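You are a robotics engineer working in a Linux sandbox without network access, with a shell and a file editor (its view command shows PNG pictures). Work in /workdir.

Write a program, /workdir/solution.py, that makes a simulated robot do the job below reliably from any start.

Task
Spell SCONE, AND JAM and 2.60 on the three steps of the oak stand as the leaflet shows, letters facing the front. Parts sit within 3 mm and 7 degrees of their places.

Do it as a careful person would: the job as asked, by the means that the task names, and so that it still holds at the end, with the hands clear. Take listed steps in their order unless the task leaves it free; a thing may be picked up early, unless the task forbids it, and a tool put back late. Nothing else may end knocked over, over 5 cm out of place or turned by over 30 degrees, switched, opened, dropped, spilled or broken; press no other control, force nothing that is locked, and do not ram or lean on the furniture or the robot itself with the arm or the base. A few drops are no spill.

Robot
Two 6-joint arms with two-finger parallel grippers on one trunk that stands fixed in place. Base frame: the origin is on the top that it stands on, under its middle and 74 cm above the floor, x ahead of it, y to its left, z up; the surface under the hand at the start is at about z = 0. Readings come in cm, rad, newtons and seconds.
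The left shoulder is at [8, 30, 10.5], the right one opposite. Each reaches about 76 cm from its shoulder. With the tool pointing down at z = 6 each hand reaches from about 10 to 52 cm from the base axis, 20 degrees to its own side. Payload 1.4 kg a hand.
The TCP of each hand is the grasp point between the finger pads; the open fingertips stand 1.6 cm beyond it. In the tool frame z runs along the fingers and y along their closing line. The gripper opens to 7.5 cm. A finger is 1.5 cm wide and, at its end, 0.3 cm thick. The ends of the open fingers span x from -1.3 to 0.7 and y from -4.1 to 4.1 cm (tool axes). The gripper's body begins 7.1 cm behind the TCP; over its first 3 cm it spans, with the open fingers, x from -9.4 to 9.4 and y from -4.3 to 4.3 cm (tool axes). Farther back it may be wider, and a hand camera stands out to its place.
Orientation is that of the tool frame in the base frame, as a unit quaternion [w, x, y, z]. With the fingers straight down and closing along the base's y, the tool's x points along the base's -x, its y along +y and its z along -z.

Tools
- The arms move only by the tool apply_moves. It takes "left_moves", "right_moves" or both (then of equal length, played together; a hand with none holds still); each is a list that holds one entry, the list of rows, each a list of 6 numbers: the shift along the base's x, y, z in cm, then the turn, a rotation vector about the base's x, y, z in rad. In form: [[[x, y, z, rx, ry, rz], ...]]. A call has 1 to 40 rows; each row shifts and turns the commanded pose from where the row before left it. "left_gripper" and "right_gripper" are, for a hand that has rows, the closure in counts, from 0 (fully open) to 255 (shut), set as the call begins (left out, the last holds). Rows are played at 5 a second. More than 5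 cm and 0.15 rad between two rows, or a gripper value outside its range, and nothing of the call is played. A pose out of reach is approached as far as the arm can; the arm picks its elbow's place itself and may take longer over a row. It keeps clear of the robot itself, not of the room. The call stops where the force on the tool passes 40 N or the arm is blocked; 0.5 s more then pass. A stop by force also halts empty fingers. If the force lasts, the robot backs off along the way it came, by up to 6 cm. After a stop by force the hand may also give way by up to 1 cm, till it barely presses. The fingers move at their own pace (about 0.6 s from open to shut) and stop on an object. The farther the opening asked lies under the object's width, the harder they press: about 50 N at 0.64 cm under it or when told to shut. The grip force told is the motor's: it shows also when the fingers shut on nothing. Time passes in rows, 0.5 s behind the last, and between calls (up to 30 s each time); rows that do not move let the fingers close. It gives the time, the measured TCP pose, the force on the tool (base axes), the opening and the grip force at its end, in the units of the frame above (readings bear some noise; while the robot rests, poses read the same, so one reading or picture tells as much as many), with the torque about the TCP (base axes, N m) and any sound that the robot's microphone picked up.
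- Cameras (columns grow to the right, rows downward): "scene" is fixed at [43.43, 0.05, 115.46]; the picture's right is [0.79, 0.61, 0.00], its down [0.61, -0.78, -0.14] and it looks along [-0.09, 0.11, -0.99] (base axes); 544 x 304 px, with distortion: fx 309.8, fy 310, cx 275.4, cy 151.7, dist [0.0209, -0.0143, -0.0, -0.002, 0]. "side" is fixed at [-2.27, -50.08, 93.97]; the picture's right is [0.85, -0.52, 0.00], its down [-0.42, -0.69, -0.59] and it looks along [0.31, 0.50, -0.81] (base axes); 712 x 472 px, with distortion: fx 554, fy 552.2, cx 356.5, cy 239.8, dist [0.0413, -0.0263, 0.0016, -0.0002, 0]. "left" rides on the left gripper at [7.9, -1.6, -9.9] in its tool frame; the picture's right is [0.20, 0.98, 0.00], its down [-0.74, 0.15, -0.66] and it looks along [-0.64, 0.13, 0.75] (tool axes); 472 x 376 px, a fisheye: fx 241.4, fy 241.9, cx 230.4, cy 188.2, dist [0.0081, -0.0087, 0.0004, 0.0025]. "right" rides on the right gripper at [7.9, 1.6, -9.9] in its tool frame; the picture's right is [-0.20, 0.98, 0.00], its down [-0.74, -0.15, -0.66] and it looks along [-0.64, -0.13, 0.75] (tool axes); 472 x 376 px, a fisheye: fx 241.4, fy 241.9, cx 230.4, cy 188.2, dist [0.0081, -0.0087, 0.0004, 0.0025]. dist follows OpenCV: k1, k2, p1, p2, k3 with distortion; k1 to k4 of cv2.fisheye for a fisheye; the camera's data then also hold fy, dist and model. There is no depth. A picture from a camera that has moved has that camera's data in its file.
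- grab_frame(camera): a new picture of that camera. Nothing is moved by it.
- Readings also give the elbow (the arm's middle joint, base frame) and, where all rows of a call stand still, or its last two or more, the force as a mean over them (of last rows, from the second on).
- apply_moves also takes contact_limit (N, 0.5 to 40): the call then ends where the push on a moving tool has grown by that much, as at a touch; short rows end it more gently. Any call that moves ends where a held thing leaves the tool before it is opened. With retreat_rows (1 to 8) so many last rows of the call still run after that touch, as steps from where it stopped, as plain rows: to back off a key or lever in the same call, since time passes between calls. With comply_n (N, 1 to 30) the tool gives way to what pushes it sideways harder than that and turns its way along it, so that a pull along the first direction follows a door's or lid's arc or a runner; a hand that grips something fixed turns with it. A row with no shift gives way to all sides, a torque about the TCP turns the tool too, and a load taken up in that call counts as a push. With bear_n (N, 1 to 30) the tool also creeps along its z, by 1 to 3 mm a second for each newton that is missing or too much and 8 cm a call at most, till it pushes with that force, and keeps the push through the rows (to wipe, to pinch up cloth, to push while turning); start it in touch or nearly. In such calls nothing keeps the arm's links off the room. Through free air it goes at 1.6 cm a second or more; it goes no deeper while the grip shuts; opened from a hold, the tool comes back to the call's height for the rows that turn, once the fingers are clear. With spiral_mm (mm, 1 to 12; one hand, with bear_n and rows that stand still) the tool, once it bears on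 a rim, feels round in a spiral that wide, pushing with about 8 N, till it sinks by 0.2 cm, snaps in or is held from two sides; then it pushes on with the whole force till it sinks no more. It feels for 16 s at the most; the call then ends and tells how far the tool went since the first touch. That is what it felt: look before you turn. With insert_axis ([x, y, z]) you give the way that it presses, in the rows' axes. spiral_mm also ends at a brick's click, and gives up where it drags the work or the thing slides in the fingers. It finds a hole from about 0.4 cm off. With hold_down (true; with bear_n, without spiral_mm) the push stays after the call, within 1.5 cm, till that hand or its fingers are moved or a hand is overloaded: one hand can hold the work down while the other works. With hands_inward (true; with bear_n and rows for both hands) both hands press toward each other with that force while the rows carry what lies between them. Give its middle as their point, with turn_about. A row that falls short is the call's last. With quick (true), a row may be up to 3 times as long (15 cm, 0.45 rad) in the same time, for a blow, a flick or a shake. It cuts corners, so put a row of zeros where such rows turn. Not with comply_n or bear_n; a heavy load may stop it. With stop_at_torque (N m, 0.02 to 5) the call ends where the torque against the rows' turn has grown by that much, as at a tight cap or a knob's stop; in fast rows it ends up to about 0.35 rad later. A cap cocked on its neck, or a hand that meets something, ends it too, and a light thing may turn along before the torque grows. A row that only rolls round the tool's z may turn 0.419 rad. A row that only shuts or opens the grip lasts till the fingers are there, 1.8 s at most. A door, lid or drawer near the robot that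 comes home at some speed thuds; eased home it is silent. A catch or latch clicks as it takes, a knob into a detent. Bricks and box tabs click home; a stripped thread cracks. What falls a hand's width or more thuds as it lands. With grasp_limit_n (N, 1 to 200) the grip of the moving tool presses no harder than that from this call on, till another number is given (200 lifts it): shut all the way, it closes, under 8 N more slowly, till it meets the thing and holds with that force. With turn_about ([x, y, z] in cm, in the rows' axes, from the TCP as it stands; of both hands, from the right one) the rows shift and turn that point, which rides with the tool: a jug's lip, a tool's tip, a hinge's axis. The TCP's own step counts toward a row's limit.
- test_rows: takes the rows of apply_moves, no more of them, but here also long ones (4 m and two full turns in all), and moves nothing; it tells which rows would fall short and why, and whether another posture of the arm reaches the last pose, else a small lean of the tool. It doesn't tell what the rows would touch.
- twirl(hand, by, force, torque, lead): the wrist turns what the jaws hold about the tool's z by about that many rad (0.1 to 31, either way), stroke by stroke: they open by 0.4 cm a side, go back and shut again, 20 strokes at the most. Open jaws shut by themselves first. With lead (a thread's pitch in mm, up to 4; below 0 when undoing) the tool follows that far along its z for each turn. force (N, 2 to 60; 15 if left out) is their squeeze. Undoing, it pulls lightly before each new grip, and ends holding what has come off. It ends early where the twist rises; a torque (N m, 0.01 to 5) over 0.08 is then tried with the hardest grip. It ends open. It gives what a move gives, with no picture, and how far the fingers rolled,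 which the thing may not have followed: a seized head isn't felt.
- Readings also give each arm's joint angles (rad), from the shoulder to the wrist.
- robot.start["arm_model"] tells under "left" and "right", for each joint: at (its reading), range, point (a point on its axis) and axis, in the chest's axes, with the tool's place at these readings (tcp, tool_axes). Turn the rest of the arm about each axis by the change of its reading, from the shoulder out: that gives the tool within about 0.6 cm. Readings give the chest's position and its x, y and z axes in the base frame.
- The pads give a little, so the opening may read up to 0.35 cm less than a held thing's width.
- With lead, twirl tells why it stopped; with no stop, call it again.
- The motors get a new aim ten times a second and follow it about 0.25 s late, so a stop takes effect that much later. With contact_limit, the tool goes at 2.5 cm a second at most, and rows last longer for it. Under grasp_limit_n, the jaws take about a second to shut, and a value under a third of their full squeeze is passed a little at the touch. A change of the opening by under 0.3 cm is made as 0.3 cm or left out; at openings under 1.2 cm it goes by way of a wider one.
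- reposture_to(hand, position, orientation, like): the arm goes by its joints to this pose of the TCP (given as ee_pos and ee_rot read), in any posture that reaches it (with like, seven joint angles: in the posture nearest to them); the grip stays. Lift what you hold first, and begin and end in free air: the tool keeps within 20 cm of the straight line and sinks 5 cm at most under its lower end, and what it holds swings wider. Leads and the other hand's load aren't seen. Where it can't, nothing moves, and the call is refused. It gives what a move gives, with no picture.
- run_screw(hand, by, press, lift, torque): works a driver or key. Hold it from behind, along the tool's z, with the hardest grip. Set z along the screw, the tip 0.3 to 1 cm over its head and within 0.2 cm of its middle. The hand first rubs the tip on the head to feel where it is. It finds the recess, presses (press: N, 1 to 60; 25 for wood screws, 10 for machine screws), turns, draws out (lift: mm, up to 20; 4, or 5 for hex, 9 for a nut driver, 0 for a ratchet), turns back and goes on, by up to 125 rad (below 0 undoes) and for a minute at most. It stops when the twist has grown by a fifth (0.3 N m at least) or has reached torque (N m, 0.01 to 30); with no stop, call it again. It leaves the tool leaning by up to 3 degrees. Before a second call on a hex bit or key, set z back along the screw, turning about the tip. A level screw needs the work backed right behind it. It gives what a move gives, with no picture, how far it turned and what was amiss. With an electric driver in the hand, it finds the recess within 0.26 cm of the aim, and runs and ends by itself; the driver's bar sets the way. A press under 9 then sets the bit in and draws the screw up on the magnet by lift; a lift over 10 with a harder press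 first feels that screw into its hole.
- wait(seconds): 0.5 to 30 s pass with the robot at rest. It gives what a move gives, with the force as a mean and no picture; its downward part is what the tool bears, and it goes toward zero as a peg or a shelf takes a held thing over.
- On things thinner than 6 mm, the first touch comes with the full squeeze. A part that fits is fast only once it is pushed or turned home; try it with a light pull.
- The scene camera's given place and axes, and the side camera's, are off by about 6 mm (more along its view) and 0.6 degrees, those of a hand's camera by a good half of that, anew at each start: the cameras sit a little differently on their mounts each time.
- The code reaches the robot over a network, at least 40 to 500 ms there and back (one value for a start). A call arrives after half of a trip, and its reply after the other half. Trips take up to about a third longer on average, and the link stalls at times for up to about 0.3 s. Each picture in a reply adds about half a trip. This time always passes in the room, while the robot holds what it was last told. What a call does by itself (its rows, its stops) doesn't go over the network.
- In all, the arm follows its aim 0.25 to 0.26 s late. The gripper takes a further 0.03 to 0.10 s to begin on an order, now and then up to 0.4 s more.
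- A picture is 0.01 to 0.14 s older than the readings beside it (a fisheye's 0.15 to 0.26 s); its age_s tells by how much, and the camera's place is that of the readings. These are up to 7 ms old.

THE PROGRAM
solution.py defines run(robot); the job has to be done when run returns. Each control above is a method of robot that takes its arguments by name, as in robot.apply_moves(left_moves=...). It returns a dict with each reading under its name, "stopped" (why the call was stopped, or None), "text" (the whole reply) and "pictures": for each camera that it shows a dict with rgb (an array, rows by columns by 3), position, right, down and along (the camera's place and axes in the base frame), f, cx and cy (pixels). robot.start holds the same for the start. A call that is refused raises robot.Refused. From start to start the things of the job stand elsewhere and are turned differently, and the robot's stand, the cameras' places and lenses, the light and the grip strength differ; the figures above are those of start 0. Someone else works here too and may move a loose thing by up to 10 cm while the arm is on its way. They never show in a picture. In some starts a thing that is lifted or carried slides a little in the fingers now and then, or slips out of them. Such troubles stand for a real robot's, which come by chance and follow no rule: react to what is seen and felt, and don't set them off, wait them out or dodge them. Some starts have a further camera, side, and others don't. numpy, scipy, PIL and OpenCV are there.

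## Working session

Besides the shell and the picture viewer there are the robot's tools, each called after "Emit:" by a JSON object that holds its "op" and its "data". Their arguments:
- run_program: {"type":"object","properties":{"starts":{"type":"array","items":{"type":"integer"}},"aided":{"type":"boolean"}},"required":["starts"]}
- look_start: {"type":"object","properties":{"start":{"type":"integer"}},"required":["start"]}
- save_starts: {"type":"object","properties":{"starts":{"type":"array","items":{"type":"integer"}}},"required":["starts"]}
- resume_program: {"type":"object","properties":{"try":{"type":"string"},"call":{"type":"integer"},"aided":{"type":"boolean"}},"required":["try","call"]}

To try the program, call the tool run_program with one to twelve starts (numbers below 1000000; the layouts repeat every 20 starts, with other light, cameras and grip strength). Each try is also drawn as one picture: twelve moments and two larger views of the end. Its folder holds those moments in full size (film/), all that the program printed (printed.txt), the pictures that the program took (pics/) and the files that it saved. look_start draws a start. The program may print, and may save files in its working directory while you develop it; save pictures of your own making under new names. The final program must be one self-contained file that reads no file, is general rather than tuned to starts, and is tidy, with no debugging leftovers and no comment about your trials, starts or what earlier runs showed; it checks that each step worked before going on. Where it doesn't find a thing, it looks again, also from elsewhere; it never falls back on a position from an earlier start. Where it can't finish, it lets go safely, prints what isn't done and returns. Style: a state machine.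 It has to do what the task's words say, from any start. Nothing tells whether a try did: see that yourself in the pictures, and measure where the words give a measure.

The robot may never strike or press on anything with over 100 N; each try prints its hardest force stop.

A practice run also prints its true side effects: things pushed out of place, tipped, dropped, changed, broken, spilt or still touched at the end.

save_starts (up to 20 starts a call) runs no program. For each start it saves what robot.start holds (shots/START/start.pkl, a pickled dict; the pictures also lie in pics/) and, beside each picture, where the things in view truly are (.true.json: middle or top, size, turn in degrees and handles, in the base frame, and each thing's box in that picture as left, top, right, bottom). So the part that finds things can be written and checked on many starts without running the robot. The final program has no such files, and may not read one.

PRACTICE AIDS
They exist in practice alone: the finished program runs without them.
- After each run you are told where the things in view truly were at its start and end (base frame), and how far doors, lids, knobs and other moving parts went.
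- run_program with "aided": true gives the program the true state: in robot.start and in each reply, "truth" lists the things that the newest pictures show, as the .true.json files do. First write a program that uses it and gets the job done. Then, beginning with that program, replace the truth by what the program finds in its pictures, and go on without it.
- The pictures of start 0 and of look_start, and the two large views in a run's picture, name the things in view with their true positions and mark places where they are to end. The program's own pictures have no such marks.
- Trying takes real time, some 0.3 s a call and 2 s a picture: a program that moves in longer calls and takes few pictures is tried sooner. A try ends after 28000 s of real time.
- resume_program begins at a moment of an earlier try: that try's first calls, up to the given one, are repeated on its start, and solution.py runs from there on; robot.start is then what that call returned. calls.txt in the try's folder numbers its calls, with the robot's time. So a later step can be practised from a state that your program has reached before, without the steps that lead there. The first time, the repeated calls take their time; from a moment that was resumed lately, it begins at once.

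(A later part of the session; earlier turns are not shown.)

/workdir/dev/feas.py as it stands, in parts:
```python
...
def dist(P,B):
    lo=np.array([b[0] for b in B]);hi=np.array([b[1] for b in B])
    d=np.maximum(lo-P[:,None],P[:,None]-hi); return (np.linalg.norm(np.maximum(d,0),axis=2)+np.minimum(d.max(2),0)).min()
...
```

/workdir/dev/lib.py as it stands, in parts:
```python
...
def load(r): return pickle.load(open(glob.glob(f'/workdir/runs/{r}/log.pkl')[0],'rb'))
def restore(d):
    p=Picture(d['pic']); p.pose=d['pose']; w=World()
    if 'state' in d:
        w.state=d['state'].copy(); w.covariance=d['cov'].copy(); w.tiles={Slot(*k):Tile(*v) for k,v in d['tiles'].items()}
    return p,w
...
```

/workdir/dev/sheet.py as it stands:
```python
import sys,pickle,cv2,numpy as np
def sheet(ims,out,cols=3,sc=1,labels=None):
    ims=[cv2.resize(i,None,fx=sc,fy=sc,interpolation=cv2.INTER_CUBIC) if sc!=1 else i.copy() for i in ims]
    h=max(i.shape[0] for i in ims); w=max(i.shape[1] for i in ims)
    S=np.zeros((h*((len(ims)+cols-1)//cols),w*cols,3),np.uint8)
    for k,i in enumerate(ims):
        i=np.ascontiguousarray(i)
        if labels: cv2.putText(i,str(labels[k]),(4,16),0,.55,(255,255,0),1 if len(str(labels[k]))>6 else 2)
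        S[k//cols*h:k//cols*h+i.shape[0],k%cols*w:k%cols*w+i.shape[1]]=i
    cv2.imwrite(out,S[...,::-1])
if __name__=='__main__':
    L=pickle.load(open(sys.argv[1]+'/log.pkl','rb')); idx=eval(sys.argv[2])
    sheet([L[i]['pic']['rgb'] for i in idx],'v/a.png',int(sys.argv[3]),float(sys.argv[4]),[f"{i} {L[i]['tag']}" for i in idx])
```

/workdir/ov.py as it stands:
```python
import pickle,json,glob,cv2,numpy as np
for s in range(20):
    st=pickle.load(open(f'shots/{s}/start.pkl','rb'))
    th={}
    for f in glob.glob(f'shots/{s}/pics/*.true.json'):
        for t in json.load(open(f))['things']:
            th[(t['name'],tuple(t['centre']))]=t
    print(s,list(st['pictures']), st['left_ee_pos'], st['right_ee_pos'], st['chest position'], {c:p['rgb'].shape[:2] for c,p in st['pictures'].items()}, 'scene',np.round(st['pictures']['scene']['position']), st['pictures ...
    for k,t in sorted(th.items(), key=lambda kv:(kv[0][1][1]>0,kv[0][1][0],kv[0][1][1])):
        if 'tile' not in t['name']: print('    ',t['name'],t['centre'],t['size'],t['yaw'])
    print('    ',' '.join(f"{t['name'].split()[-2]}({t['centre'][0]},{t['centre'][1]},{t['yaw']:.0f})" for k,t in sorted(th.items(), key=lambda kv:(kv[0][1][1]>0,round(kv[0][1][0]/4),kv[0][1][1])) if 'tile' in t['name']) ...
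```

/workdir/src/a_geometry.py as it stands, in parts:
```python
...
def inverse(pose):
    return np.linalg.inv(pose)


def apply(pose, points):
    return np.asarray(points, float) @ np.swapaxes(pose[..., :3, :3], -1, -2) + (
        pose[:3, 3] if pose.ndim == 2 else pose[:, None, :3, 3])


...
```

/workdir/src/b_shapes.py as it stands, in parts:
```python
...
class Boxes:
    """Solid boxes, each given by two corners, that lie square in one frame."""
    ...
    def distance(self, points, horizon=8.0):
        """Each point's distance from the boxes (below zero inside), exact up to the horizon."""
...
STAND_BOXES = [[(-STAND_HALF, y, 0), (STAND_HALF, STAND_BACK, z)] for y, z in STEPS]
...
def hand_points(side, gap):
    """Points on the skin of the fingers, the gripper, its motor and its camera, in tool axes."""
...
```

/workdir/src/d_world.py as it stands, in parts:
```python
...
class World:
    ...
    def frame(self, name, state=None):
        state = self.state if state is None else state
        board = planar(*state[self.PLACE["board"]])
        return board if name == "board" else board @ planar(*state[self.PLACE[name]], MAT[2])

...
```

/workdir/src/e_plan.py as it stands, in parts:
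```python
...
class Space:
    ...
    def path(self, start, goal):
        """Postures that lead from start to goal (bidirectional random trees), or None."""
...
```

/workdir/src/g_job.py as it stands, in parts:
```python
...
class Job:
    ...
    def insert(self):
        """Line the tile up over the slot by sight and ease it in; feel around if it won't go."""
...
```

```bash
cd /workdir; cat src/f_arm.py src/g_job.py dev/dbg.py dev/build.sh
```

```text
# ------------------------------------------------------------------------------------------ arm

class Setback(Exception):
    """A step that didn't work out."""


TILE_HEAD = shift(z=TILE_HEIGHT - 1.0)
REST = np.zeros((2, 6))


def between_pads(pose):
    """A tile's pose in tool axes, laid into the plane midway between the fingers."""
    across, along = np.array([0, np.sign(pose[1, 1]), 0]), unit(pose[:3, 0] * (1, 0, 1))
    pose = shift(*pose[:3, 3] * (1, 0, 1))
    pose[:3, :3] = np.stack([along, across, np.cross(along, across)], 1)
    return pose


class Arm:
    def __init__(self, robot, world, name):
        self.robot, self.world, self.name = robot, world, name
        self.side = 1 if name == "left" else -1
        self.other, self.parked = None, False
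        self.held = None        # the pose of the tile in the hand, in tool axes
        self.read(robot.start)
        picture = Picture(robot.start["pictures"][name])
        self.given_mount = inverse(self.read_tool) @ picture.pose
        self.mount = self.given_mount
        self.calibrate_mount(picture)

    def read(self, reply):
        w, x, y, z = reply[f"{self.name}_ee_rot"]
        self.read_tool = shift(*reply[f"{self.name}_ee_pos"])
        self.read_tool[:3, :3] = Rotation.from_quat((x, y, z, w)).as_matrix()
        self.gap = reply[f"{self.name}_finger_gap"]
        self.force = np.array(reply[f"{self.name}_force"], float)

    def calibrate_mount(self, picture):
        """Find how the camera sits on the hand from the fingers' outline."""
        picture.pose = self.given_mount
        fit = picture.match(finger_wire(self.gap), np.eye(4),
                            spread(0.004, 0.004, 0.004, 0.3, 0.25, 0.3), tries=20)
        note(f"{self.name} mount {fit.share:.2f}", fit.twist)  # dbg
        if fit.share > GOOD_SHARE:
            self.mount = inverse(twist(fit.twist)) @ self.given_mount

    @property
    def joints(self):
        return backward(self.side, self.read_tool)

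    @property
    def tool(self):
        """Where the tool truly is."""
        return forward(self.side, self.joints + self.world.joint_error(self.side))[0]

    def space(self, gap=None, loaded=True, without=None):
        return Space(self.world, self.side, self.gap if gap is None else gap,
                     self.held if loaded else None, without, self.other.joints)

    def play(self, rows, gap=None, **options):
        """Play rows and come to rest; the reason why they were cut short, if any."""
        if gap is not None:
            options[f"{self.name}_gripper"] = int(np.interp(gap, (0, 0.83, 1.6, 3.7, FULL_GAP),
                                                            (255, 224, 200, 128, 0)))
        self.parked = False
        rows = np.vstack([np.reshape(rows, (-1, 6)), REST])
        for part in np.array_split(rows, -(-len(rows) // 40)):
            reply = self.robot.apply_moves(**{f"{self.name}_moves": [part.tolist()]}, **options)
            self.read(reply)
            note(f"  > {len(part)} rows t={reply['clock']} gap={self.gap} F={self.force} {options or ''} {reply['stopped'] or ''}", self.tool[:3, 3])  # dbg
            if reply["stopped"]:
                return reply["stopped"]
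        return None

    def rows_through(self, postures):
        tools = [self.read_tool, *forward(self.side, postures)[0]]
        return np.array([step_between(a, b) for a, b in itertools.pairwise(tools)])

    def eased(self, tool):
        """The posture for a pose; at the end of its reach the hand tips a little about its load."""
        pivot = apply(tool, PAD) if self.held is None else (tool @ self.held)[:3, 3]
        tools = np.array([tipped(self.side, tool, pivot, tilt) for tilt in np.arange(0, 0.13, 0.005)])
        postures = backward(self.side, tools) - self.world.joint_error(self.side)
        fine = joint_room(postures) > 0.012
        if not fine.any():
            raise Setback("a pose is out of reach")
        if fine.argmax(): note("   eased", fine.argmax() * 0.005)  # dbg
        return postures[fine.argmax()]

    def glide(self, *tools, pace=0.7, pause=0, **options):
        """Go straight from one pose to the next, after a pause of so many rows."""
        nodes = [self.joints, *map(self.eased, tools)]
        steps = [nodes[0]] * pause
        for a, b in itertools.pairwise(nodes):
            size = row_size(step_between(*forward(self.side, [a, b])[0]))
            steps += list(np.linspace(a, b, 2 + int(size / pace))[1:])
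        stopped = self.play(self.rows_through(steps), **options)
        if stopped and "contact_limit" not in options:
            raise Setback(f"the hand was stopped: {stopped}")

    def travel(self, tool, gap=None):
        """Go to a pose by a path that keeps clear of everything."""
        space = self.space(max(self.gap, gap or 0))
        nodes = space.path(self.joints, self.eased(tool))
        if nodes is None:
            raise Setback("no free path")
        stopped = self.play(self.rows_through(space.paced(nodes)), gap)
        if stopped:
            raise Setback(f"the hand was stopped on its way: {stopped}")

    def in_the_way(self):
        """What rides along and hides things from the hand's camera."""
        solids = [Boxes(hand_boxes(self.gap), self.tool, 0.12)]
        if self.held is not None:
            solids.append(Boxes(TILE_BOX, self.tool @ self.held, 0.15))
        return solids

    def camera(self, state):
        error = self.world.joint_error(self.side, state)
        return forward(self.side, self.joints + error)[0] @ self.mount

    def snap(self):
        picture = Picture(self.robot.grab_frame(camera=self.name)["pictures"][self.name])
        self.read_tool = picture.pose @ inverse(self.given_mount)
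        self.world.note_motion(self.side, self.joints)
        picture.pose = self.camera(self.world.state)
        return picture

    def register(self, picture, name):
        return self.world.register(picture, self.camera, name, self.in_the_way()) >= GOOD_SHARE

    def look(self, name):
        """Take a picture and learn from it how the hand lies to the stand or the board."""
        picture = self.snap()
        found = self.register(picture, name)
        keep(name, picture, self)  # dbg
        if not found:
            raise Setback(f"the {name} isn't where it was")
        return picture

    def match_tile(self, picture, pose, doubt, far_doubt, without=None):
        """Fit a tile that is expected at `pose` but may have shifted; its pose and the fit."""
        solids = [Boxes(TILE_BOX, pose, -0.14), *self.world.solids(without), self.in_the_way()[0]]
        wire = picture.visible(moved(FINE_TILE_WIRE, pose), solids)
        near = picture.match(wire, pose @ TILE_HEAD, doubt, 2, reach=3)
        far = picture.match(wire, pose @ TILE_HEAD, far_doubt, 20, reach=5)
        fit = far if far.support > near.support + 7 else near
        note(f"   tile n={fit.count} near={near.support:.0f} far={far.support:.0f}", near.twist, far.twist, "SHIFTED" * (fit is far))  # dbg
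        return pose @ TILE_HEAD @ twist(fit.twist) @ inverse(TILE_HEAD), fit

    @property
    def gripping(self):
        return abs(self.gap - TILE_THICKNESS) < 0.35

    def watch_load(self, picture):
        """Measure how the tile sits between the fingers, where it may have slid."""
        pose, fit = self.match_tile(picture, self.tool @ self.held,
                                    spread(0.004, 0.008, 0.005, 0.05, 0.03, 0.05),
                                    spread(0.005, 0.12, 0.005, 0.25, 0.03, 0.4))
        self.held = inverse(self.tool) @ pose

    def park(self):
        if self.parked:
            return
        swing = self.side * 60 * DEGREE
        self.travel(planar(*arm_foot(self.side)[:2], swing, 22.0) @ shift(x=26.0)
                    @ turn("y", -20 * DEGREE) @ DOWN)
        self.parked = True


# ------------------------------------------------------------------------------------------ job

# Where a hand looks at its half of the board from: out from the middle, back, height, turn, tilt.
VIEWPOINTS = [(22, -9, 21, -35, 15), (25, -6, 22, -10, 22), (28, -11, 20, 0, 15),
              (33, -6, 20, 15, 20), (29, -3, 22, 0, 25), (20, -4, 23, -25, 30)]
TRIAL_OFFSETS = [(0, 0), (0, 0), (0, 0.15), (0, -0.15), (0.2, 0), (-0.2, 0), (0.2, 0.15),
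                 (-0.2, -0.15), (0.2, -0.15), (-0.2, 0.15)]
IN_SLOT, ASKEW = spread(0.01, 0.005, 0.01, 0.07, 0.07, 0.04), spread(0.05, 0.06, 0.02, 0.25, 0.25, 0.4)


class Job:
    """The state machine: each state is a method that returns the next one."""

    def __init__(self, robot):
        self.robot, self.world = robot, World()
        left, right = Arm(robot, self.world, "left"), Arm(robot, self.world, "right")
        left.other, right.other = right, left
        self.arms = {1: left, -1: right}
        self.goal = self.transfer = self.glyph = None

    @property
    def arm(self):
        return self.arms[self.transfer.side]

    def run(self):
        state = self.locate
        while state:
            note("STATE", state.__name__)  # dbg
            try:
                state = state()
            except Setback as setback:
                note("SETBACK", setback)  # dbg
                for name in ("left", "right", "scene"):  # dbg
                    keep(name, Picture(self.robot.grab_frame(camera=name)["pictures"][name]))  # dbg
                return

    def locate(self):
        picture = Picture(self.robot.grab_frame(camera="scene")["pictures"]["scene"])
        stand, stand_share = locate(picture, "stand")
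        board, board_share = locate(picture, "board", [Boxes(STAND_BOXES, stand)])
        note("coarse", stand_share, board_share)  # dbg
        self.world.put("board", board, 1.2, 0.012)
        self.world.put("stand", inverse(board) @ stand, 0.3, 0.008)
        self.world.tiles = {slot: Tile(None, False) for slot in RACK_SLOTS}
        return self.survey

    def survey(self):
        """Read the tiles in the racks with the hands' cameras."""
        world, readings = self.world, {slot: [] for slot in RACK_SLOTS}
        for arm in self.arms.values():
            mine = [slot for slot in RACK_SLOTS if slot.x * arm.side < 0]
            looks = 0
            for out, back, height, swing, tilt in VIEWPOINTS:
                place = planar(-arm.side * out, back, (90 + arm.side * swing) * DEGREE, height)
                try:
                    arm.travel(world.frame("board") @ place @ turn("y", -tilt * DEGREE) @ DOWN,
                               TAKING_GAP)
                    picture = arm.look("board")
                except Setback as setback:
                    note("survey:", setback)  # dbg
                    continue
                looks += 1
                keep("survey", picture, arm)  # dbg
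                for slot in mine:
                    scores = glyph_scores(picture, world.seat(slot),
                                          world.solids(slot) + arm.in_the_way())
                    if scores is not None and scores.max() > 0.85:
                        readings[slot].append(scores)
                arm.register(picture, "stand")
                if looks > 1 and all(readings[slot] for slot in mine):
                    break
            arm.park()
        slots = [slot for slot in RACK_SLOTS if readings[slot]]
        scores = np.array([np.mean(readings[slot], 0) for slot in slots])
        scores = scores[:, [GLYPHS.index(glyph) for glyph in TILE_SET]]
        for row, column in zip(*linear_sum_assignment(scores, maximize=True)):
            world.tiles[slots[row]] = Tile(TILE_SET[column], False)
        note("read", "".join(tile.glyph or "?" for tile in world.tiles.values()), scores.max(1))  # dbg
        return self.choose

    def in_place(self, slot):
        return slot in GOALS and self.world.tiles.get(slot) == Tile(GOALS[slot], False)

    def choose(self):
        """Settle which tile goes next, and how."""
        self.goal = next((slot for slot in GOALS if not self.in_place(slot)), None)
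        if self.goal is None:
            return self.finish
        self.glyph = GOALS[self.goal]
        sources = [Stop(slot, tile.turned) for slot, tile in self.world.tiles.items()
                   if tile.glyph == self.glyph and not self.in_place(slot)]
        for relays in (False, True):
            self.transfer = min((Router(self.world, self.goal, self.glyph, source.slot)
                                 .from_slot(source, relays) for source in sources),
                                key=lambda transfer: transfer.cost)
            if self.transfer.cost < Router.RELAY_COST:
                break
        t = self.transfer  # dbg
        note(f"===== {self.glyph} cost {t.cost:.2f} side {t.side} grip {np.flatnonzero((GRIPS == t.grip).all((1, 2)))} {tuple(t.source.slot)} {t.source.turned} -> {tuple(t.target.slot)} {t.target.turned}")  # dbg
        return self.take

    def take(self):
        """Take the tile out of its slot by its faces."""
        arm, world, grip, source = self.arm, self.world, self.transfer.grip, self.transfer.source
        arm.other.park()
        lean = arm.space(TAKING_GAP, without=source.slot).docking(source, grip[None], 0.0)[1][0]
        depth = SLOT_DEPTH[source.slot.owner]
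        above = off_tile(world.over(source, -depth, lean), grip)
        arm.travel(arm.space(TAKING_GAP).standoff(above, world.seat(*source)), TAKING_GAP)
        picture = arm.look(source.slot.owner)
        seen, fit = arm.match_tile(picture, world.seat(*source), IN_SLOT, ASKEW, source.slot)
        if fit.share < GOOD_SHARE:
            raise Setback("the tile isn't in its slot")
        along = (inverse(world.seat(*source)) @ seen)[0, 3]
        tile = world.over(source, -depth, lean) @ shift(x=along)
        arm.glide(off_tile(tile, grip), tile @ grip)
        note("   off", untwist(inverse(tile @ grip) @ arm.tool))  # dbg
        arm.play(REST[:1], gap=0)
        if not arm.gripping:
            raise Setback("the fingers missed the tile")
        del world.tiles[source.slot]
        arm.held = inverse(grip)
        arm.look(source.slot.owner)
        arm.held = between_pads(inverse(arm.tool) @ world.seat(*source) @ shift(x=along))
        note("   held", untwist(grip @ arm.held))  # dbg
        lifted = shift(z=depth + FREE) @ arm.tool
        arm.glide(lifted, arm.space().standoff(lifted, world.seat(*source)))
        return self.carry

    def hand_at(self, height, aside=(0, 0)):
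        tile = self.world.over(self.transfer.target, height, self.lean) @ shift(*aside)
        return tile @ inverse(self.arm.held)

    def miss(self):
        """Where the held tile's foot is, seen from the mouth of the slot that it is to go into."""
        mouth = self.world.over(self.transfer.target, 0, self.lean)
        return (inverse(mouth) @ self.arm.tool @ self.arm.held)[:3, 3]

    def watch(self):
        if not self.arm.gripping:
            raise Setback("the tile has slipped out")
        self.arm.watch_load(self.arm.look(self.transfer.target.slot.owner))

    def carry(self):
        """Bring the tile close to its slot."""
        arm, target = self.arm, self.transfer.target
        space = arm.space(LEAVING_GAP, loaded=False)
        self.lean = space.docking(target, inverse(arm.held)[None], -1.0)[1][0]
        note("   lean", self.lean)  # dbg
        arm.travel(arm.space().standoff(self.hand_at(FREE), self.world.seat(*target)))
        self.watch()
        return self.insert

    def insert(self):
        """Line the tile up over the slot by sight and ease it in; feel around if it won't go."""
        arm = self.arm
        arm.glide(self.hand_at(FREE), self.hand_at(HOVER))
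        for aside in TRIAL_OFFSETS:
            self.watch()
            note("   MISS", self.miss(), aside)  # dbg
            if np.abs(self.miss()[:2] - aside).max() > 0.25:
                arm.glide(self.hand_at(HOVER, aside))
                self.watch()
                note("   MISS", self.miss(), aside)  # dbg
            arm.glide(self.hand_at(HOVER - 0.1, aside), self.hand_at(-0.55, aside), pace=0.2)
            note("   DOWN", self.miss(), arm.force)  # dbg
            if self.miss()[2] < -0.33:
                return self.release
            arm.glide(self.hand_at(HOVER + 0.5, aside))
        raise Setback("the tile won't go into its slot")

    def release(self):
        arm, world, target = self.arm, self.world, self.transfer.target
        arm.glide(self.hand_at(LET_GO, self.miss()[:2] / 2), pace=0.25)
        note("   SEAT", self.miss(), arm.force)  # dbg
        above = off_tile(arm.tool @ arm.held, inverse(arm.held))
        arm.held = None
        world.tiles[target.slot] = Tile(self.glyph, target.turned)
        arm.glide(above, arm.space(LEAVING_GAP).standoff(above, world.seat(*target)),
                  pause=4, gap=LEAVING_GAP)
        picture = arm.look(target.slot.owner)
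        arm.match_tile(picture, world.seat(*target), IN_SLOT, ASKEW, target.slot)
        return self.choose

    def finish(self):
        for arm in self.arms.values():
            arm.park()


def run(robot):
    guarded(lambda r: Job(r).run(), robot)  # dbg
    return  # dbg
    Job(robot).run()


# ---- development only
import pickle, time, traceback
np.set_printoptions(precision=3, suppress=True, linewidth=220)
LOG = []; QUIET = False
def note(*a):
    if QUIET: return
    print(*a)
def keep(tag, picture, arm=None, **more):
    d = dict(tag=tag, pic=picture.lens, pose=picture.pose.copy(), **more)
    if arm is not None:
        w = arm.world
        d.update(state=w.state.copy(), cov=w.covariance.copy(), side=arm.side, joints=arm.joints, tool=arm.tool, mount=arm.mount, gap=arm.gap,
                 held=None if arm.held is None else arm.held.copy(), tiles={tuple(k): tuple(v) for k, v in w.tiles.items()})
    LOG.append(d); print(f"  [pic {len(LOG)-1} {tag}]")
def guarded(body, robot):
    t = time.time()
    try: body(robot)
    except Exception: traceback.print_exc(file=__import__('sys').stdout)
    finally:
        pickle.dump(LOG, open('log.pkl', 'wb')); print('real', round(time.time() - t))
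#!/bin/bash
cd /workdir; cat src/*.py dev/dbg.py $1 > solution.py; python3 -c "import ast;ast.parse(open('solution.py').read())"
```

```bash
cd /workdir; ls runs; ls runs/011_start8 runs/011_start8/film | head -40; cat dev/lib.py dev/ov.py dev/zoom.py dev/show.py; cat runs/011_start8/printed.txt | cut -c1-220
```

```text
002_start8
003_start1
004_start1
005_start1
008_start0
008_start6
008_start9
009_start1
010_start1
011_start2
011_start3
011_start5
011_start8
runs/011_start8:
calls.txt
film
film.png
log.pkl
pics
printed.txt
solution.py

runs/011_start8/film:
00_0s.png
01_5s.png
02_12s.png
03_25s.png
04_42s.png
05_47s.png
06_60s.png
07_66s.png
08_76s.png
09_90s.png
10_95s.png
11_96s.png
import sys,pickle,glob,time; sys.path.insert(0,'/workdir/dev')
exec(''.join(open(f).read() for f in sorted(glob.glob('/workdir/src/*.py'))+['/workdir/dev/dbg.py']))
from sheet import sheet
def load(r): return pickle.load(open(glob.glob(f'/workdir/runs/{r}/log.pkl')[0],'rb'))
def restore(d):
    p=Picture(d['pic']); p.pose=d['pose']; w=World()
    if 'state' in d:
        w.state=d['state'].copy(); w.covariance=d['cov'].copy(); w.tiles={Slot(*k):Tile(*v) for k,v in d['tiles'].items()}
    return p,w
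def hand(d):
    o=[Boxes(hand_boxes(d['gap']),d['tool'],.12)]
    if d.get('held') is not None: o.append(Boxes(TILE_BOX,d['tool']@d['held'],.15))
    return o
def overlay(p,wires,sc=3,crop=None,gamma=.7):
    im=(255*(np.asarray(p.lens['rgb'])/255.)**gamma).astype(np.uint8); im=cv2.resize(im,None,fx=sc,fy=sc,interpolation=cv2.INTER_CUBIC)
    for w,c in zip(wires,[(255,0,0),(0,255,255),(0,255,0),(255,0,255)]):
        for u,v in p.pixels(w[:,0]): cv2.circle(im,(int((u+.5)*sc*4-2),int((v+.5)*sc*4-2)),3,c,-1,cv2.LINE_AA,2)
    return im if crop is None else im[crop[1]*sc:crop[3]*sc,crop[0]*sc:crop[2]*sc]
import sys; sys.path.insert(0,'dev')
from lib import *
# ov.py run idx cols scale crop [plain]
L=load(sys.argv[1]); idx=eval(sys.argv[2]); ims=[]; crop=eval(sys.argv[5]) if len(sys.argv)>5 else None
for i in idx:
    d=L[i]; p,w=restore(d); ws=[]
    if len(sys.argv)<7 and 'state' in d:
        ws=[p.visible(w.wire(n),w.solids()+hand(d)) for n in('board','stand')]
        if d['held'] is not None:
            T=d['tool']@d['held']; ws.append(p.visible(moved(FINE_TILE_WIRE,T),w.solids()+hand(d)[:1]+[Boxes(TILE_BOX,T)]))
    ims.append(overlay(p,ws,int(sys.argv[4]),crop))
sheet(ims,'v/a.png',int(sys.argv[3]),1,[f"{i} {L[i]['tag']}" for i in idx])
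import sys; sys.path.insert(0,'dev')
from lib import *
L=load(sys.argv[1]); idx=eval(sys.argv[2]); ims=[]; sc=int(sys.argv[4]); hw=int(sys.argv[5]) if len(sys.argv)>5 else 28
for plain in (0,1):
  for i in idx:
    d=L[i]; p,w=restore(d); T=d['tool']@d['held']
    ws=[p.visible(w.wire(n),w.solids()+hand(d)) for n in('board','stand')]+[p.visible(moved(FINE_TILE_WIRE,T),w.solids()+hand(d)[:1]+[Boxes(TILE_BOX,T)])]
    u,v=p.pixels(apply(T,(0,0,2))).astype(int); u=max(u,hw); v=max(v,65)
    ims.append(overlay(p,[] if plain else ws,sc,(u-hw,v-65,u+hw,v+50),.6))
sheet(ims,'v/a.png',int(sys.argv[3]),1,[f"{i} {L[i]['tag']}" for i in idx]*2)
import sys,pickle; sys.path.insert(0,'dev')
from sheet import sheet
ims=[];lab=[]
for s in eval(sys.argv[1]):
    st=pickle.load(open(f'shots/{s}/start.pkl','rb'))
    for c in sys.argv[2].split(','): ims.append(st['pictures'][c]['rgb']); lab.append(f'{s}')
sheet(ims,'v/a.png',int(sys.argv[3]),float(sys.argv[4]),lab)
left mount 0.75 [ 0.004  0.001  0.    -0.433  0.007  0.14 ]
right mount 0.76 [ 0.    -0.    -0.001 -0.272  0.104  0.173]
STATE locate
coarse 0.6301116332339323 0.6286312210108156
STATE survey
  > 10 rows t=5.5 gap=2.32 F=[1.  0.  0.8] {'left_gripper': 176}  [26.18 22.59 21.  ]
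   board n=990 share=0.70 blur=23.9 [-0.013  0.004 -0.036  1.489 -1.255 -0.157]
  [pic 0 board]
  [pic 1 survey]
   stand n=215 share=0.72 blur=3.7 [-0.     0.001  0.001  0.07  -0.047 -0.004]
  > 6 rows t=8.8 gap=2.32 F=[-1.2 -0.6 -1.1] {'left_gripper': 176}  [30.338 25.32  22.037]
   board n=580 share=0.70 blur=3.6 [ 0.006 -0.001  0.005 -0.008  0.289  0.05 ]
  [pic 2 board]
  [pic 3 survey]
   stand n=185 share=0.69 blur=0.7 [ 0.002 -0.002  0.002  0.032  0.004 -0.067]
  > 12 rows t=12.3 gap=2.32 F=[0.3 0.5 0.8]   [18.972 52.448 21.984]
  > 8 rows t=14.6 gap=2.32 F=[ 0.   0.1 -1.1] {'right_gripper': 176}  [ 27.4  -21.92  20.96]
   board n=818 share=0.68 blur=21.1 [ 0.04   0.017 -0.05  -0.418  0.442 -0.38 ]
  [pic 4 board]
  [pic 5 survey]
   stand n=159 share=0.67 blur=0.5 [ 0.001 -0.001 -0.001  0.02   0.073  0.021]
  > 7 rows t=18.1 gap=2.32 F=[-0.4  0.6  0.3] {'right_gripper': 176}  [ 30.086 -25.141  22.042]
   board n=574 share=0.70 blur=3.6 [-0.003  0.    -0.005  0.07  -0.068 -0.016]
  [pic 6 board]
  [pic 7 survey]
   stand n=136 share=0.57 blur=0.6 [ 0.001 -0.     0.001 -0.007  0.065  0.05 ]
  > 12 rows t=21.6 gap=2.32 F=[ 0.1 -0.1  0.1]   [ 19.135 -52.536  22.07 ]
read AACDEJMNNORST02456 [0.98  0.984 0.966 0.972 0.971 0.969 0.968 0.969 0.968 0.97  0.961 0.964 0.961 0.977 0.963 0.95  0.933 0.951]
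STATE choose
===== S cost 2.10 side -1 grip [19] ('board', 35.2, 8.5, np.float64(1.0)) False -> ('stand', -7.6, 4.7, 8.799999999999999) False
STATE take
  > 13 rows t=25.3 gap=2.32 F=[-0.7 -0.7  0. ] {'right_gripper': 176}  [ 44.94  -34.688  10.703]
   board n=353 share=0.65 blur=7.7 [-0.012 -0.    -0.001 -0.057 -0.109  0.038]
  [pic 8 board]
   tile n=95 near=45 far=45 [ 0.002 -0.001  0.005 -0.004 -0.034  0.004] [ 0.002 -0.011  0.008  0.035 -0.039 -0.012] 
  > 10 rows t=28.5 gap=2.32 F=[0.3 0.2 0.3]   [ 45.134 -34.865   5.907]
   off [-0.     0.001 -0.001  0.048  0.124 -0.034]
  > 3 rows t=30.0 gap=0.8 F=[ 1.3 -0.3  0.8] {'right_gripper': 255}  [ 45.145 -34.875   5.857]
   board n=283 share=0.66 blur=4.5 [-0.003 -0.001  0.004  0.041  0.078 -0.028]
  [pic 9 board]
   held [ 0.    -0.001  0.    -0.126  0.     0.038]
  > 9 rows t=32.8 gap=0.8 F=[ 0.6 -1.  -0.9]   [ 45.102 -35.112   9.833]
STATE carry
   lean 0.0
  > 40 rows t=41.7 gap=0.8 F=[1.1 0.8 0.3]   [36.946 -5.256 19.079]
   stand n=394 share=0.71 blur=6.7 [ 0.015  0.006 -0.    -0.482  0.544  0.284]
  [pic 10 stand]
   tile n=85 near=48 far=53 [-0.001  0.003  0.001  0.027 -0.004  0.031] [-0.001  0.025  0.002  0.243 -0.019 -0.114] 
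STATE insert
  > 8 rows t=44.5 gap=0.8 F=[1.6 0.6 1.6]   [35.184 -5.819 16.534]
   stand n=318 share=0.76 blur=3.3 [ 0.003  0.002  0.001 -0.062  0.103  0.009]
  [pic 11 stand]
   tile n=85 near=59 far=63 [ 0.002 -0.004  0.001  0.039  0.005 -0.005] [ 0.002  0.013  0.002  0.215 -0.012 -0.123] 
   MISS [ 0.06  -0.12   0.533] (0, 0)
  > 9 rows t=47.4 gap=0.8 F=[ 1.9  0.5 11.8]   [35.514 -5.697 16.008]
   DOWN [ 0.076 -0.587 -0.021] [ 1.9  0.5 11.8]
  > 4 rows t=48.9 gap=0.8 F=[ 1.1 -0.1 -1.3]   [35.233 -5.748 16.379]
   stand n=314 share=0.75 blur=1.7 [-0.001  0.002  0.    -0.064 -0.    -0.033]
  [pic 12 stand]
   tile n=85 near=60 far=64 [-0.001  0.001  0.     0.017 -0.006 -0.007] [-0.     0.017  0.001  0.167 -0.017 -0.108] 
   MISS [ 0.151 -0.265  0.365] (0, 0)
  > 3 rows t=50.6 gap=0.8 F=[1.4 1.9 0. ]   [35.239 -5.793 16.452]
   stand n=317 share=0.76 blur=1.6 [-0.     0.001 -0.002 -0.02  -0.065  0.045]
  [pic 13 stand]
   tile n=85 near=62 far=66 [ 0.001  0.002  0.001  0.014  0.005 -0.013] [ 0.001  0.018  0.002  0.175 -0.011 -0.122] 
   MISS [ 0.203 -0.19   0.398] (0, 0)
  > 9 rows t=53.5 gap=0.8 F=[ 2.4  1.1 10.6]   [35.43  -5.717 15.966]
   DOWN [ 0.111 -0.47  -0.082] [ 2.4  1.1 10.6]
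  > 4 rows t=55.0 gap=0.8 F=[ 3.3  0.2 -1.8]   [35.129 -5.973 16.44 ]
   stand n=309 share=0.76 blur=1.6 [-0.002  0.004  0.002 -0.196 -0.01  -0.039]
  [pic 14 stand]
   tile n=85 near=61 far=64 [ 0.001  0.003 -0.     0.013 -0.001 -0.011] [ 0.001  0.015  0.001  0.124 -0.012 -0.083] 
   MISS [-0.046 -0.155  0.445] (0, 0.15)
  > 3 rows t=56.7 gap=0.8 F=[5.2 2.2 1.8]   [35.278 -5.947 16.49 ]
   stand n=317 share=0.76 blur=1.9 [-0.     0.001  0.001 -0.042 -0.025 -0.016]
  [pic 15 stand]
   tile n=85 near=61 far=64 [ 0.     0.001  0.     0.018 -0.002 -0.011] [-0.001  0.016  0.001  0.157 -0.017 -0.103] 
   MISS [ 0.046 -0.221  0.486] (0, 0.15)
  > 9 rows t=59.6 gap=0.8 F=[ 7.6  0.9 17.4]   [35.409 -5.747 16.275]
   DOWN [ 0.139 -0.522  0.211] [ 7.6  0.9 17.4]
  > 4 rows t=61.1 gap=0.8 F=[4.2 0.4 0.5]   [34.874 -5.929 16.227]
   stand n=306 share=0.60 blur=1.9 [ 0.001 -0.001  0.    -0.214 -0.043  0.217]
  [pic 16 stand]
   tile n=84 near=57 far=59 [ 0.002  0.002  0.002  0.013  0.009 -0.007] [ 0.002  0.013  0.002  0.12  -0.007 -0.078] 
   MISS [ 0.102  0.111 -0.035] (0, -0.15)
  > 3 rows t=62.8 gap=0.8 F=[ 5.4  2.2 -1.5]   [35.344 -5.928 16.246]
   stand n=317 share=0.74 blur=1.8 [-0.     0.    -0.001  0.101  0.002 -0.139]
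  [pic 17 stand]
   tile n=85 near=61 far=63 [ 0.001  0.001 -0.001  0.014 -0.008 -0.009] [ 0.001  0.012  0.     0.119 -0.021 -0.078] 
   MISS [ 0.123 -0.099  0.302] (0, -0.15)
  > 8 rows t=65.5 gap=0.8 F=[ 4.6  1.1 13.5]   [35.42  -5.804 16.38 ]
   DOWN [ 0.193 -0.467  0.303] [ 4.6  1.1 13.5]
  > 4 rows t=67.0 gap=0.8 F=[ 4.5  1.3 -0.4]   [35.146 -5.957 16.395]
   stand n=312 share=0.75 blur=1.4 [-0.     0.     0.001 -0.055  0.01  -0.012]
  [pic 18 stand]
   tile n=85 near=62 far=64 [ 0.     0.002 -0.     0.014 -0.006 -0.012] [ 0.     0.011 -0.     0.097 -0.016 -0.065] 
   MISS [ 0.078 -0.039  0.341] (0.2, 0)
  > 9 rows t=69.9 gap=0.8 F=[ 5.   1.3 14.2]   [34.827 -6.093 16.046]
   DOWN [-0.056  0.254 -0.054] [ 5.   1.3 14.2]
  > 4 rows t=71.4 gap=0.8 F=[4.6 2.  0. ]   [35.122 -6.086 16.296]
   stand n=306 share=0.72 blur=1.7 [ 0.003 -0.003  0.001 -0.042  0.013  0.109]
  [pic 19 stand]
   tile n=85 near=63 far=64 [-0.001  0.002 -0.002  0.018 -0.006 -0.013] [-0.002  0.011 -0.001  0.095 -0.013 -0.062] 
   MISS [-0.072  0.002  0.12 ] (-0.2, 0)
  > 11 rows t=74.8 gap=0.8 F=[ 6.9  0.8 17.2]   [35.419 -5.85  16.333]
   DOWN [ 0.222 -0.526  0.234] [ 6.9  0.8 17.2]
  > 4 rows t=76.3 gap=0.8 F=[4.2 2.3 0.8]   [35.072 -6.125 16.367]
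   stand n=309 share=0.71 blur=2.5 [-0.    -0.001 -0.003 -0.01  -0.122  0.012]
  [pic 20 stand]
   tile n=85 near=56 far=57 [-0.001  0.    -0.001  0.023 -0.008 -0.01 ] [-0.002  0.008  0.     0.105 -0.016 -0.062] 
   MISS [0.249 0.032 0.322] (0.2, 0.15)
  > 10 rows t=79.4 gap=0.8 F=[ 4.5  2.3 12.9]   [34.467 -6.25  16.018]
   DOWN [-0.09   0.634 -0.106] [ 4.5  2.3 12.9]
  > 4 rows t=80.9 gap=0.8 F=[ 4.3  1.5 -1.1]   [34.961 -6.174 16.336]
   stand n=304 share=0.69 blur=2.0 [ 0.003 -0.003  0.002 -0.115  0.097  0.127]
  [pic 21 stand]
   tile n=85 near=64 far=65 [ 0.002  0.003  0.     0.003  0.009 -0.007] [ 0.003  0.006  0.     0.033  0.005 -0.025] 
   MISS [-0.143  0.08   0.144] (-0.2, -0.15)
  > 11 rows t=84.2 gap=0.8 F=[ 7.   2.6 15.5]   [35.592 -6.112 16.396]
   DOWN [-0.012 -0.692  0.279] [ 7.   2.6 15.5]
  > 4 rows t=85.7 gap=0.8 F=[ 4.6  0.4 -0.4]   [35.075 -6.241 16.412]
   stand n=311 share=0.74 blur=2.1 [-0.001  0.     0.    -0.03  -0.022 -0.075]
  [pic 22 stand]
   tile n=85 near=57 far=57 [-0.001  0.001 -0.     0.003 -0.009 -0.002] [ 0.004  0.143  0.001  0.056 -0.005 -0.314] 
   MISS [0.008 0.045 0.42 ] (0.2, -0.15)
  > 9 rows t=88.6 gap=0.8 F=[ 5.8  0.6 13.3]   [35.007 -6.308 16.033]
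   DOWN [-0.183  0.061 -0.098] [ 5.8  0.6 13.3]
  > 4 rows t=90.1 gap=0.8 F=[ 5.6  0.  -0.9]   [35.062 -6.3   16.26 ]
   stand n=306 share=0.73 blur=2.1 [ 0.003 -0.002  0.001 -0.068  0.108  0.088]
  [pic 23 stand]
   tile n=85 near=61 far=62 [-0.001 -0.003 -0.001  0.035 -0.006 -0.009] [-0.001  0.002 -0.     0.093 -0.011 -0.046] 
   MISS [-0.175  0.021  0.093] (-0.2, 0.15)
  > 11 rows t=93.5 gap=0.8 F=[ 6.8 -1.1 16.5]   [35.148 -6.284 16.414]
   DOWN [-0.053 -0.25   0.282] [ 6.8 -1.1 16.5]
  > 4 rows t=94.9 gap=0.8 F=[ 4.1  0.9 -0.4]   [34.809 -6.396 16.431]
SETBACK the tile won't go into its slot
  [pic 24 left]
  [pic 25 right]
  [pic 26 scene]
real 154
```

View /workdir/runs/011_start8/film.png

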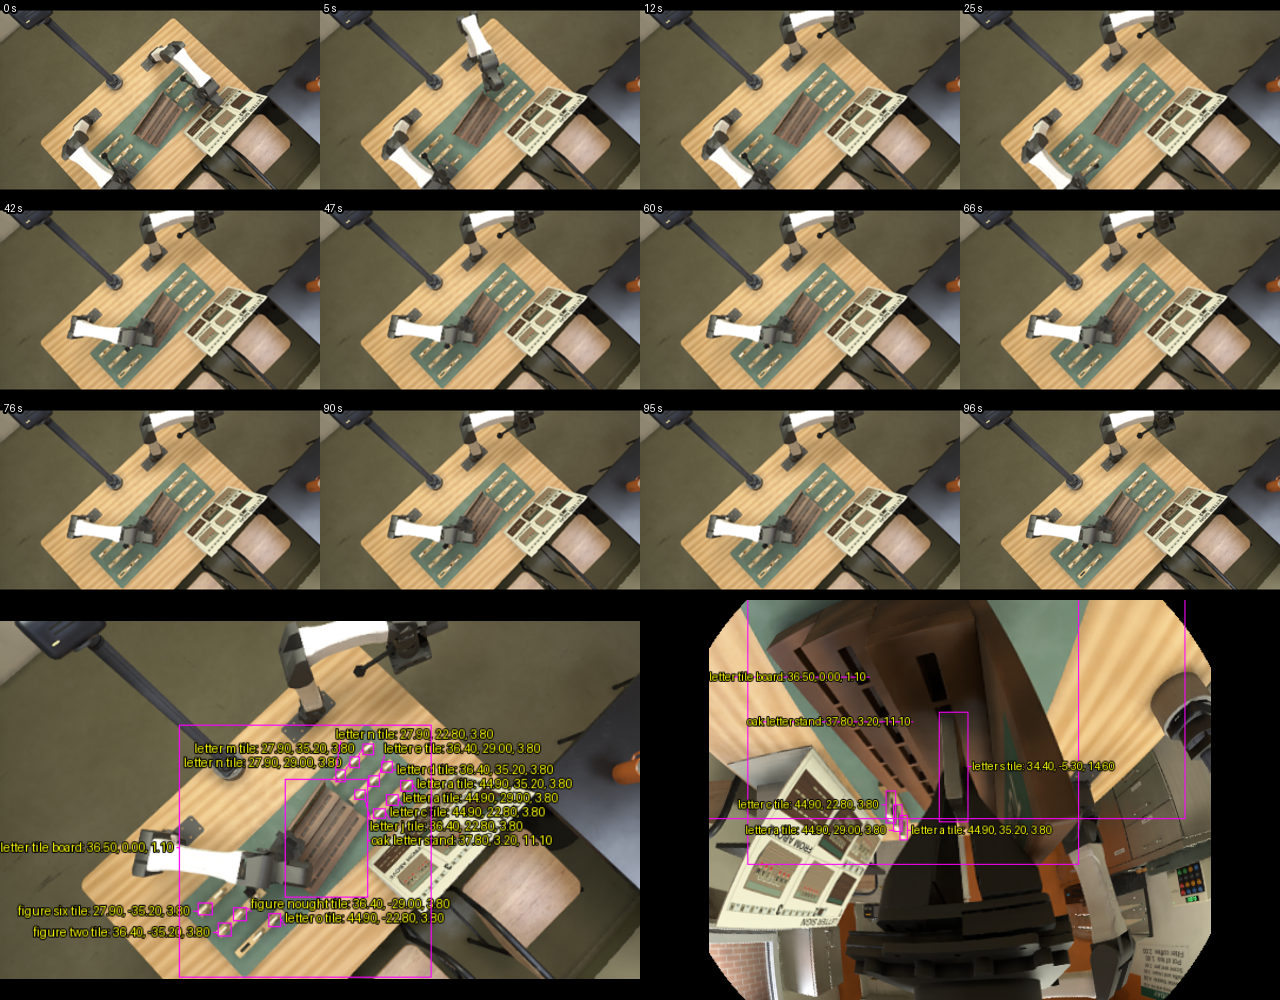

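```bash
cd /workdir; export OMP_NUM_THREADS=1 OPENBLAS_NUM_THREADS=1; python3 dev/ov.py 011_start8 "[11,20]" 2 2 "(0,0,472,376)"
```

```text
(no output)
```

View /workdir/v/a.png

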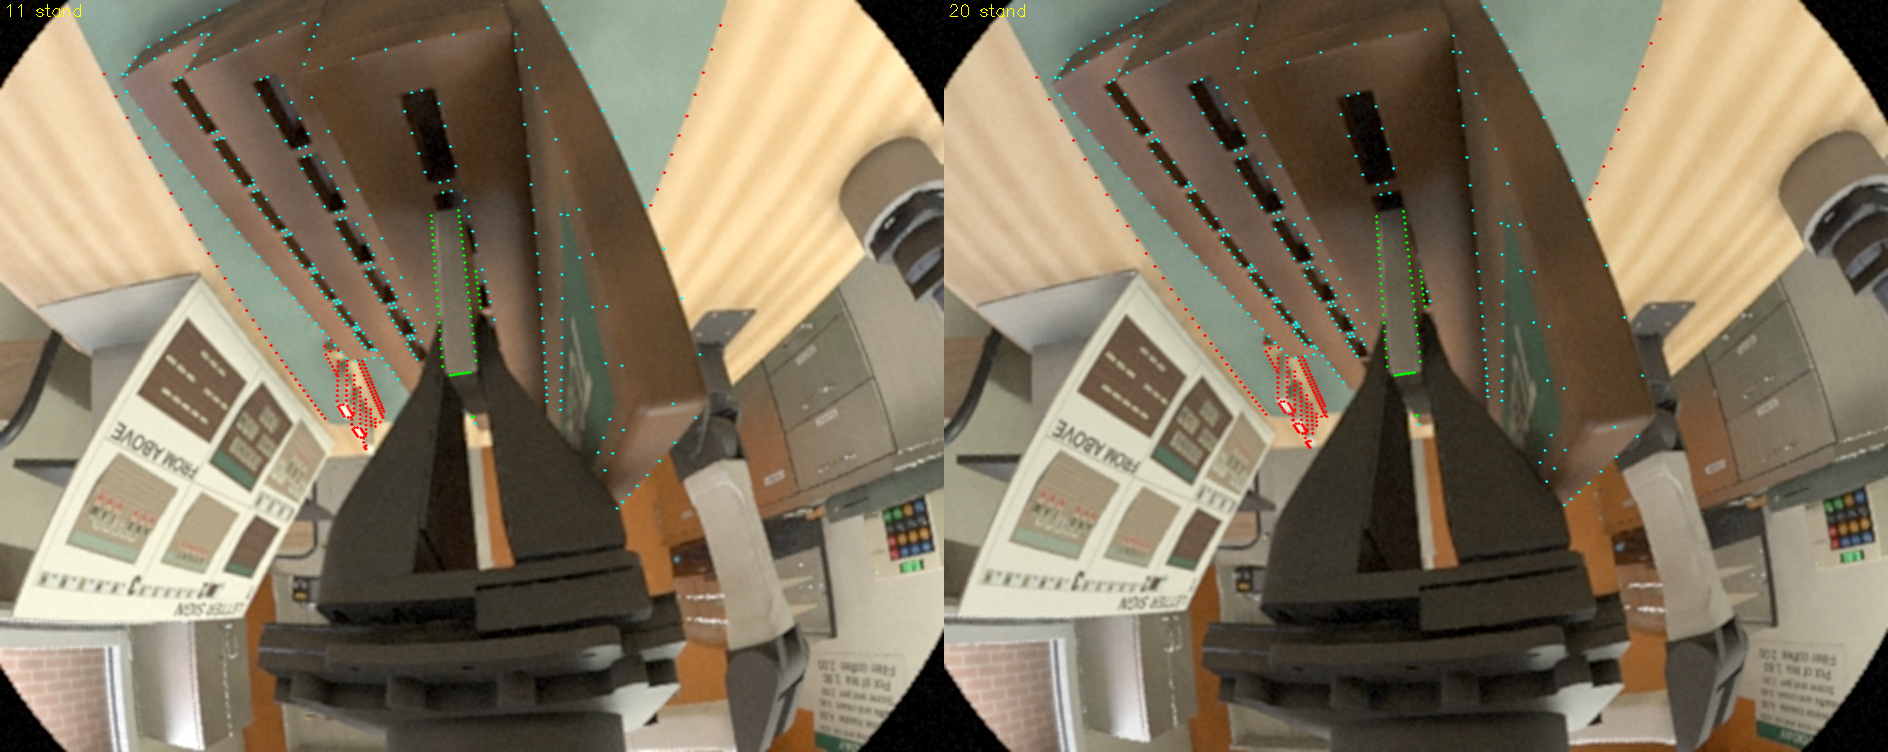

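```bash
cd /workdir; export OMP_NUM_THREADS=1 OPENBLAS_NUM_THREADS=1; cat > dev/c1.py <<'E'
import sys; sys.path.insert(0,'dev')
from lib import *
L=load('011_start8')
for i in range(10,24):
    d=L[i]; p,w=restore(d)
    S=w.frame('stand'); T=inverse(d['tool'])@S
    pts=apply(T,[(x,7.3,19.6) for x in (-14.5,-12,-10,-8,-4,0)])
    sk=hand_points(d['side'],d['gap']); dist=Boxes(STAND_BOXES,S).distance(apply(d['tool'],sk))
    print(i,dist.min().round(2),sk[dist.argmin()],pts.round(2).tolist())
print(inverse(S)@d['tool'])
E
python3 dev/c1.py; python3 dev/ov.py 011_start8 "[19]" 1 4 "(100,130,400,376)" p
```

```text
10 2.45 [ 0.6    2.297 -3.85 ] [[4.59, 4.49, -4.65], [2.35, 4.5, -3.54], [0.55, 4.51, -2.66], [-1.24, 4.52, -1.77], [-4.83, 4.54, 0.0], [-8.41, 4.55, 1.78]]
11 0.01 [ 0.6    2.677 -4.75 ] [[4.22, 2.71, -6.43], [1.95, 2.7, -5.37], [0.14, 2.69, -4.53], [-1.68, 2.68, -3.68], [-5.3, 2.66, -1.99], [-8.93, 2.65, -0.3]]
12 0.09 [ 0.6    2.677 -4.75 ] [[4.26, 2.78, -6.62], [1.99, 2.77, -5.57], [0.17, 2.77, -4.73], [-1.64, 2.76, -3.89], [-5.28, 2.75, -2.21], [-8.91, 2.74, -0.54]]
13 0.07 [ 0.6    2.677 -4.75 ] [[4.26, 2.75, -6.6], [1.99, 2.75, -5.54], [0.18, 2.75, -4.69], [-1.63, 2.74, -3.84], [-5.25, 2.74, -2.14], [-8.87, 2.73, -0.44]]
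14 0.04 [ 0.6    2.677 -4.75 ] [[4.17, 2.69, -6.42], [1.9, 2.71, -5.38], [0.08, 2.72, -4.55], [-1.73, 2.74, -3.71], [-5.37, 2.76, -2.04], [-9.0, 2.79, -0.37]]
15 0.04 [ 0.6    2.677 -4.75 ] [[4.16, 2.69, -6.45], [1.9, 2.71, -5.39], [0.09, 2.72, -4.54], [-1.72, 2.73, -3.68], [-5.34, 2.76, -1.98], [-8.96, 2.79, -0.28]]
16 -0.05 [ 0.6   2.74 -5.2 ] [[4.06, 2.68, -6.85], [1.79, 2.66, -5.8], [-0.03, 2.65, -4.96], [-1.84, 2.64, -4.12], [-5.47, 2.62, -2.44], [-9.11, 2.6, -0.77]]
17 0.05 [ 0.6    2.677 -4.75 ] [[4.11, 2.72, -6.6], [1.85, 2.72, -5.53], [0.04, 2.72, -4.68], [-1.76, 2.73, -3.82], [-5.38, 2.73, -2.11], [-8.99, 2.74, -0.4]]
18 0.0 [ 0.6    2.677 -4.75 ] [[4.12, 2.66, -6.53], [1.86, 2.67, -5.46], [0.05, 2.68, -4.61], [-1.76, 2.7, -3.75], [-5.38, 2.72, -2.05], [-9.0, 2.74, -0.34]]
19 0.01 [ 0.6    2.677 -4.75 ] [[4.08, 2.67, -6.59], [1.8, 2.68, -5.56], [-0.02, 2.69, -4.74], [-1.84, 2.7, -3.92], [-5.49, 2.71, -2.27], [-9.14, 2.73, -0.63]]
20 -0.05 [ 0.6    2.677 -4.75 ] [[4.02, 2.64, -6.61], [1.78, 2.64, -5.51], [-0.01, 2.63, -4.62], [-1.8, 2.62, -3.73], [-5.39, 2.61, -1.96], [-8.98, 2.6, -0.19]]
21 -0.05 [ 0.6    2.677 -4.75 ] [[3.96, 2.63, -6.53], [1.69, 2.63, -5.49], [-0.13, 2.63, -4.66], [-1.95, 2.62, -3.83], [-5.59, 2.62, -2.17], [-9.23, 2.62, -0.5]]
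22 -0.03 [ 0.6    2.677 -4.75 ] [[3.92, 2.61, -6.41], [1.67, 2.61, -5.31], [-0.13, 2.61, -4.43], [-1.92, 2.6, -3.56], [-5.52, 2.6, -1.8], [-9.11, 2.6, -0.04]]
23 0.01 [ 0.6    2.677 -4.75 ] [[3.87, 2.7, -6.52], [1.59, 2.69, -5.48], [-0.23, 2.69, -4.65], [-2.04, 2.69, -3.82], [-5.68, 2.69, -2.15], [-9.32, 2.68, -0.49]]
[[-0.909 -0.001  0.416 -8.269]
 [ 0.005  1.     0.013  4.669]
 [-0.416  0.014 -0.909 15.242]
 [ 0.     0.     0.     1.   ]]
```

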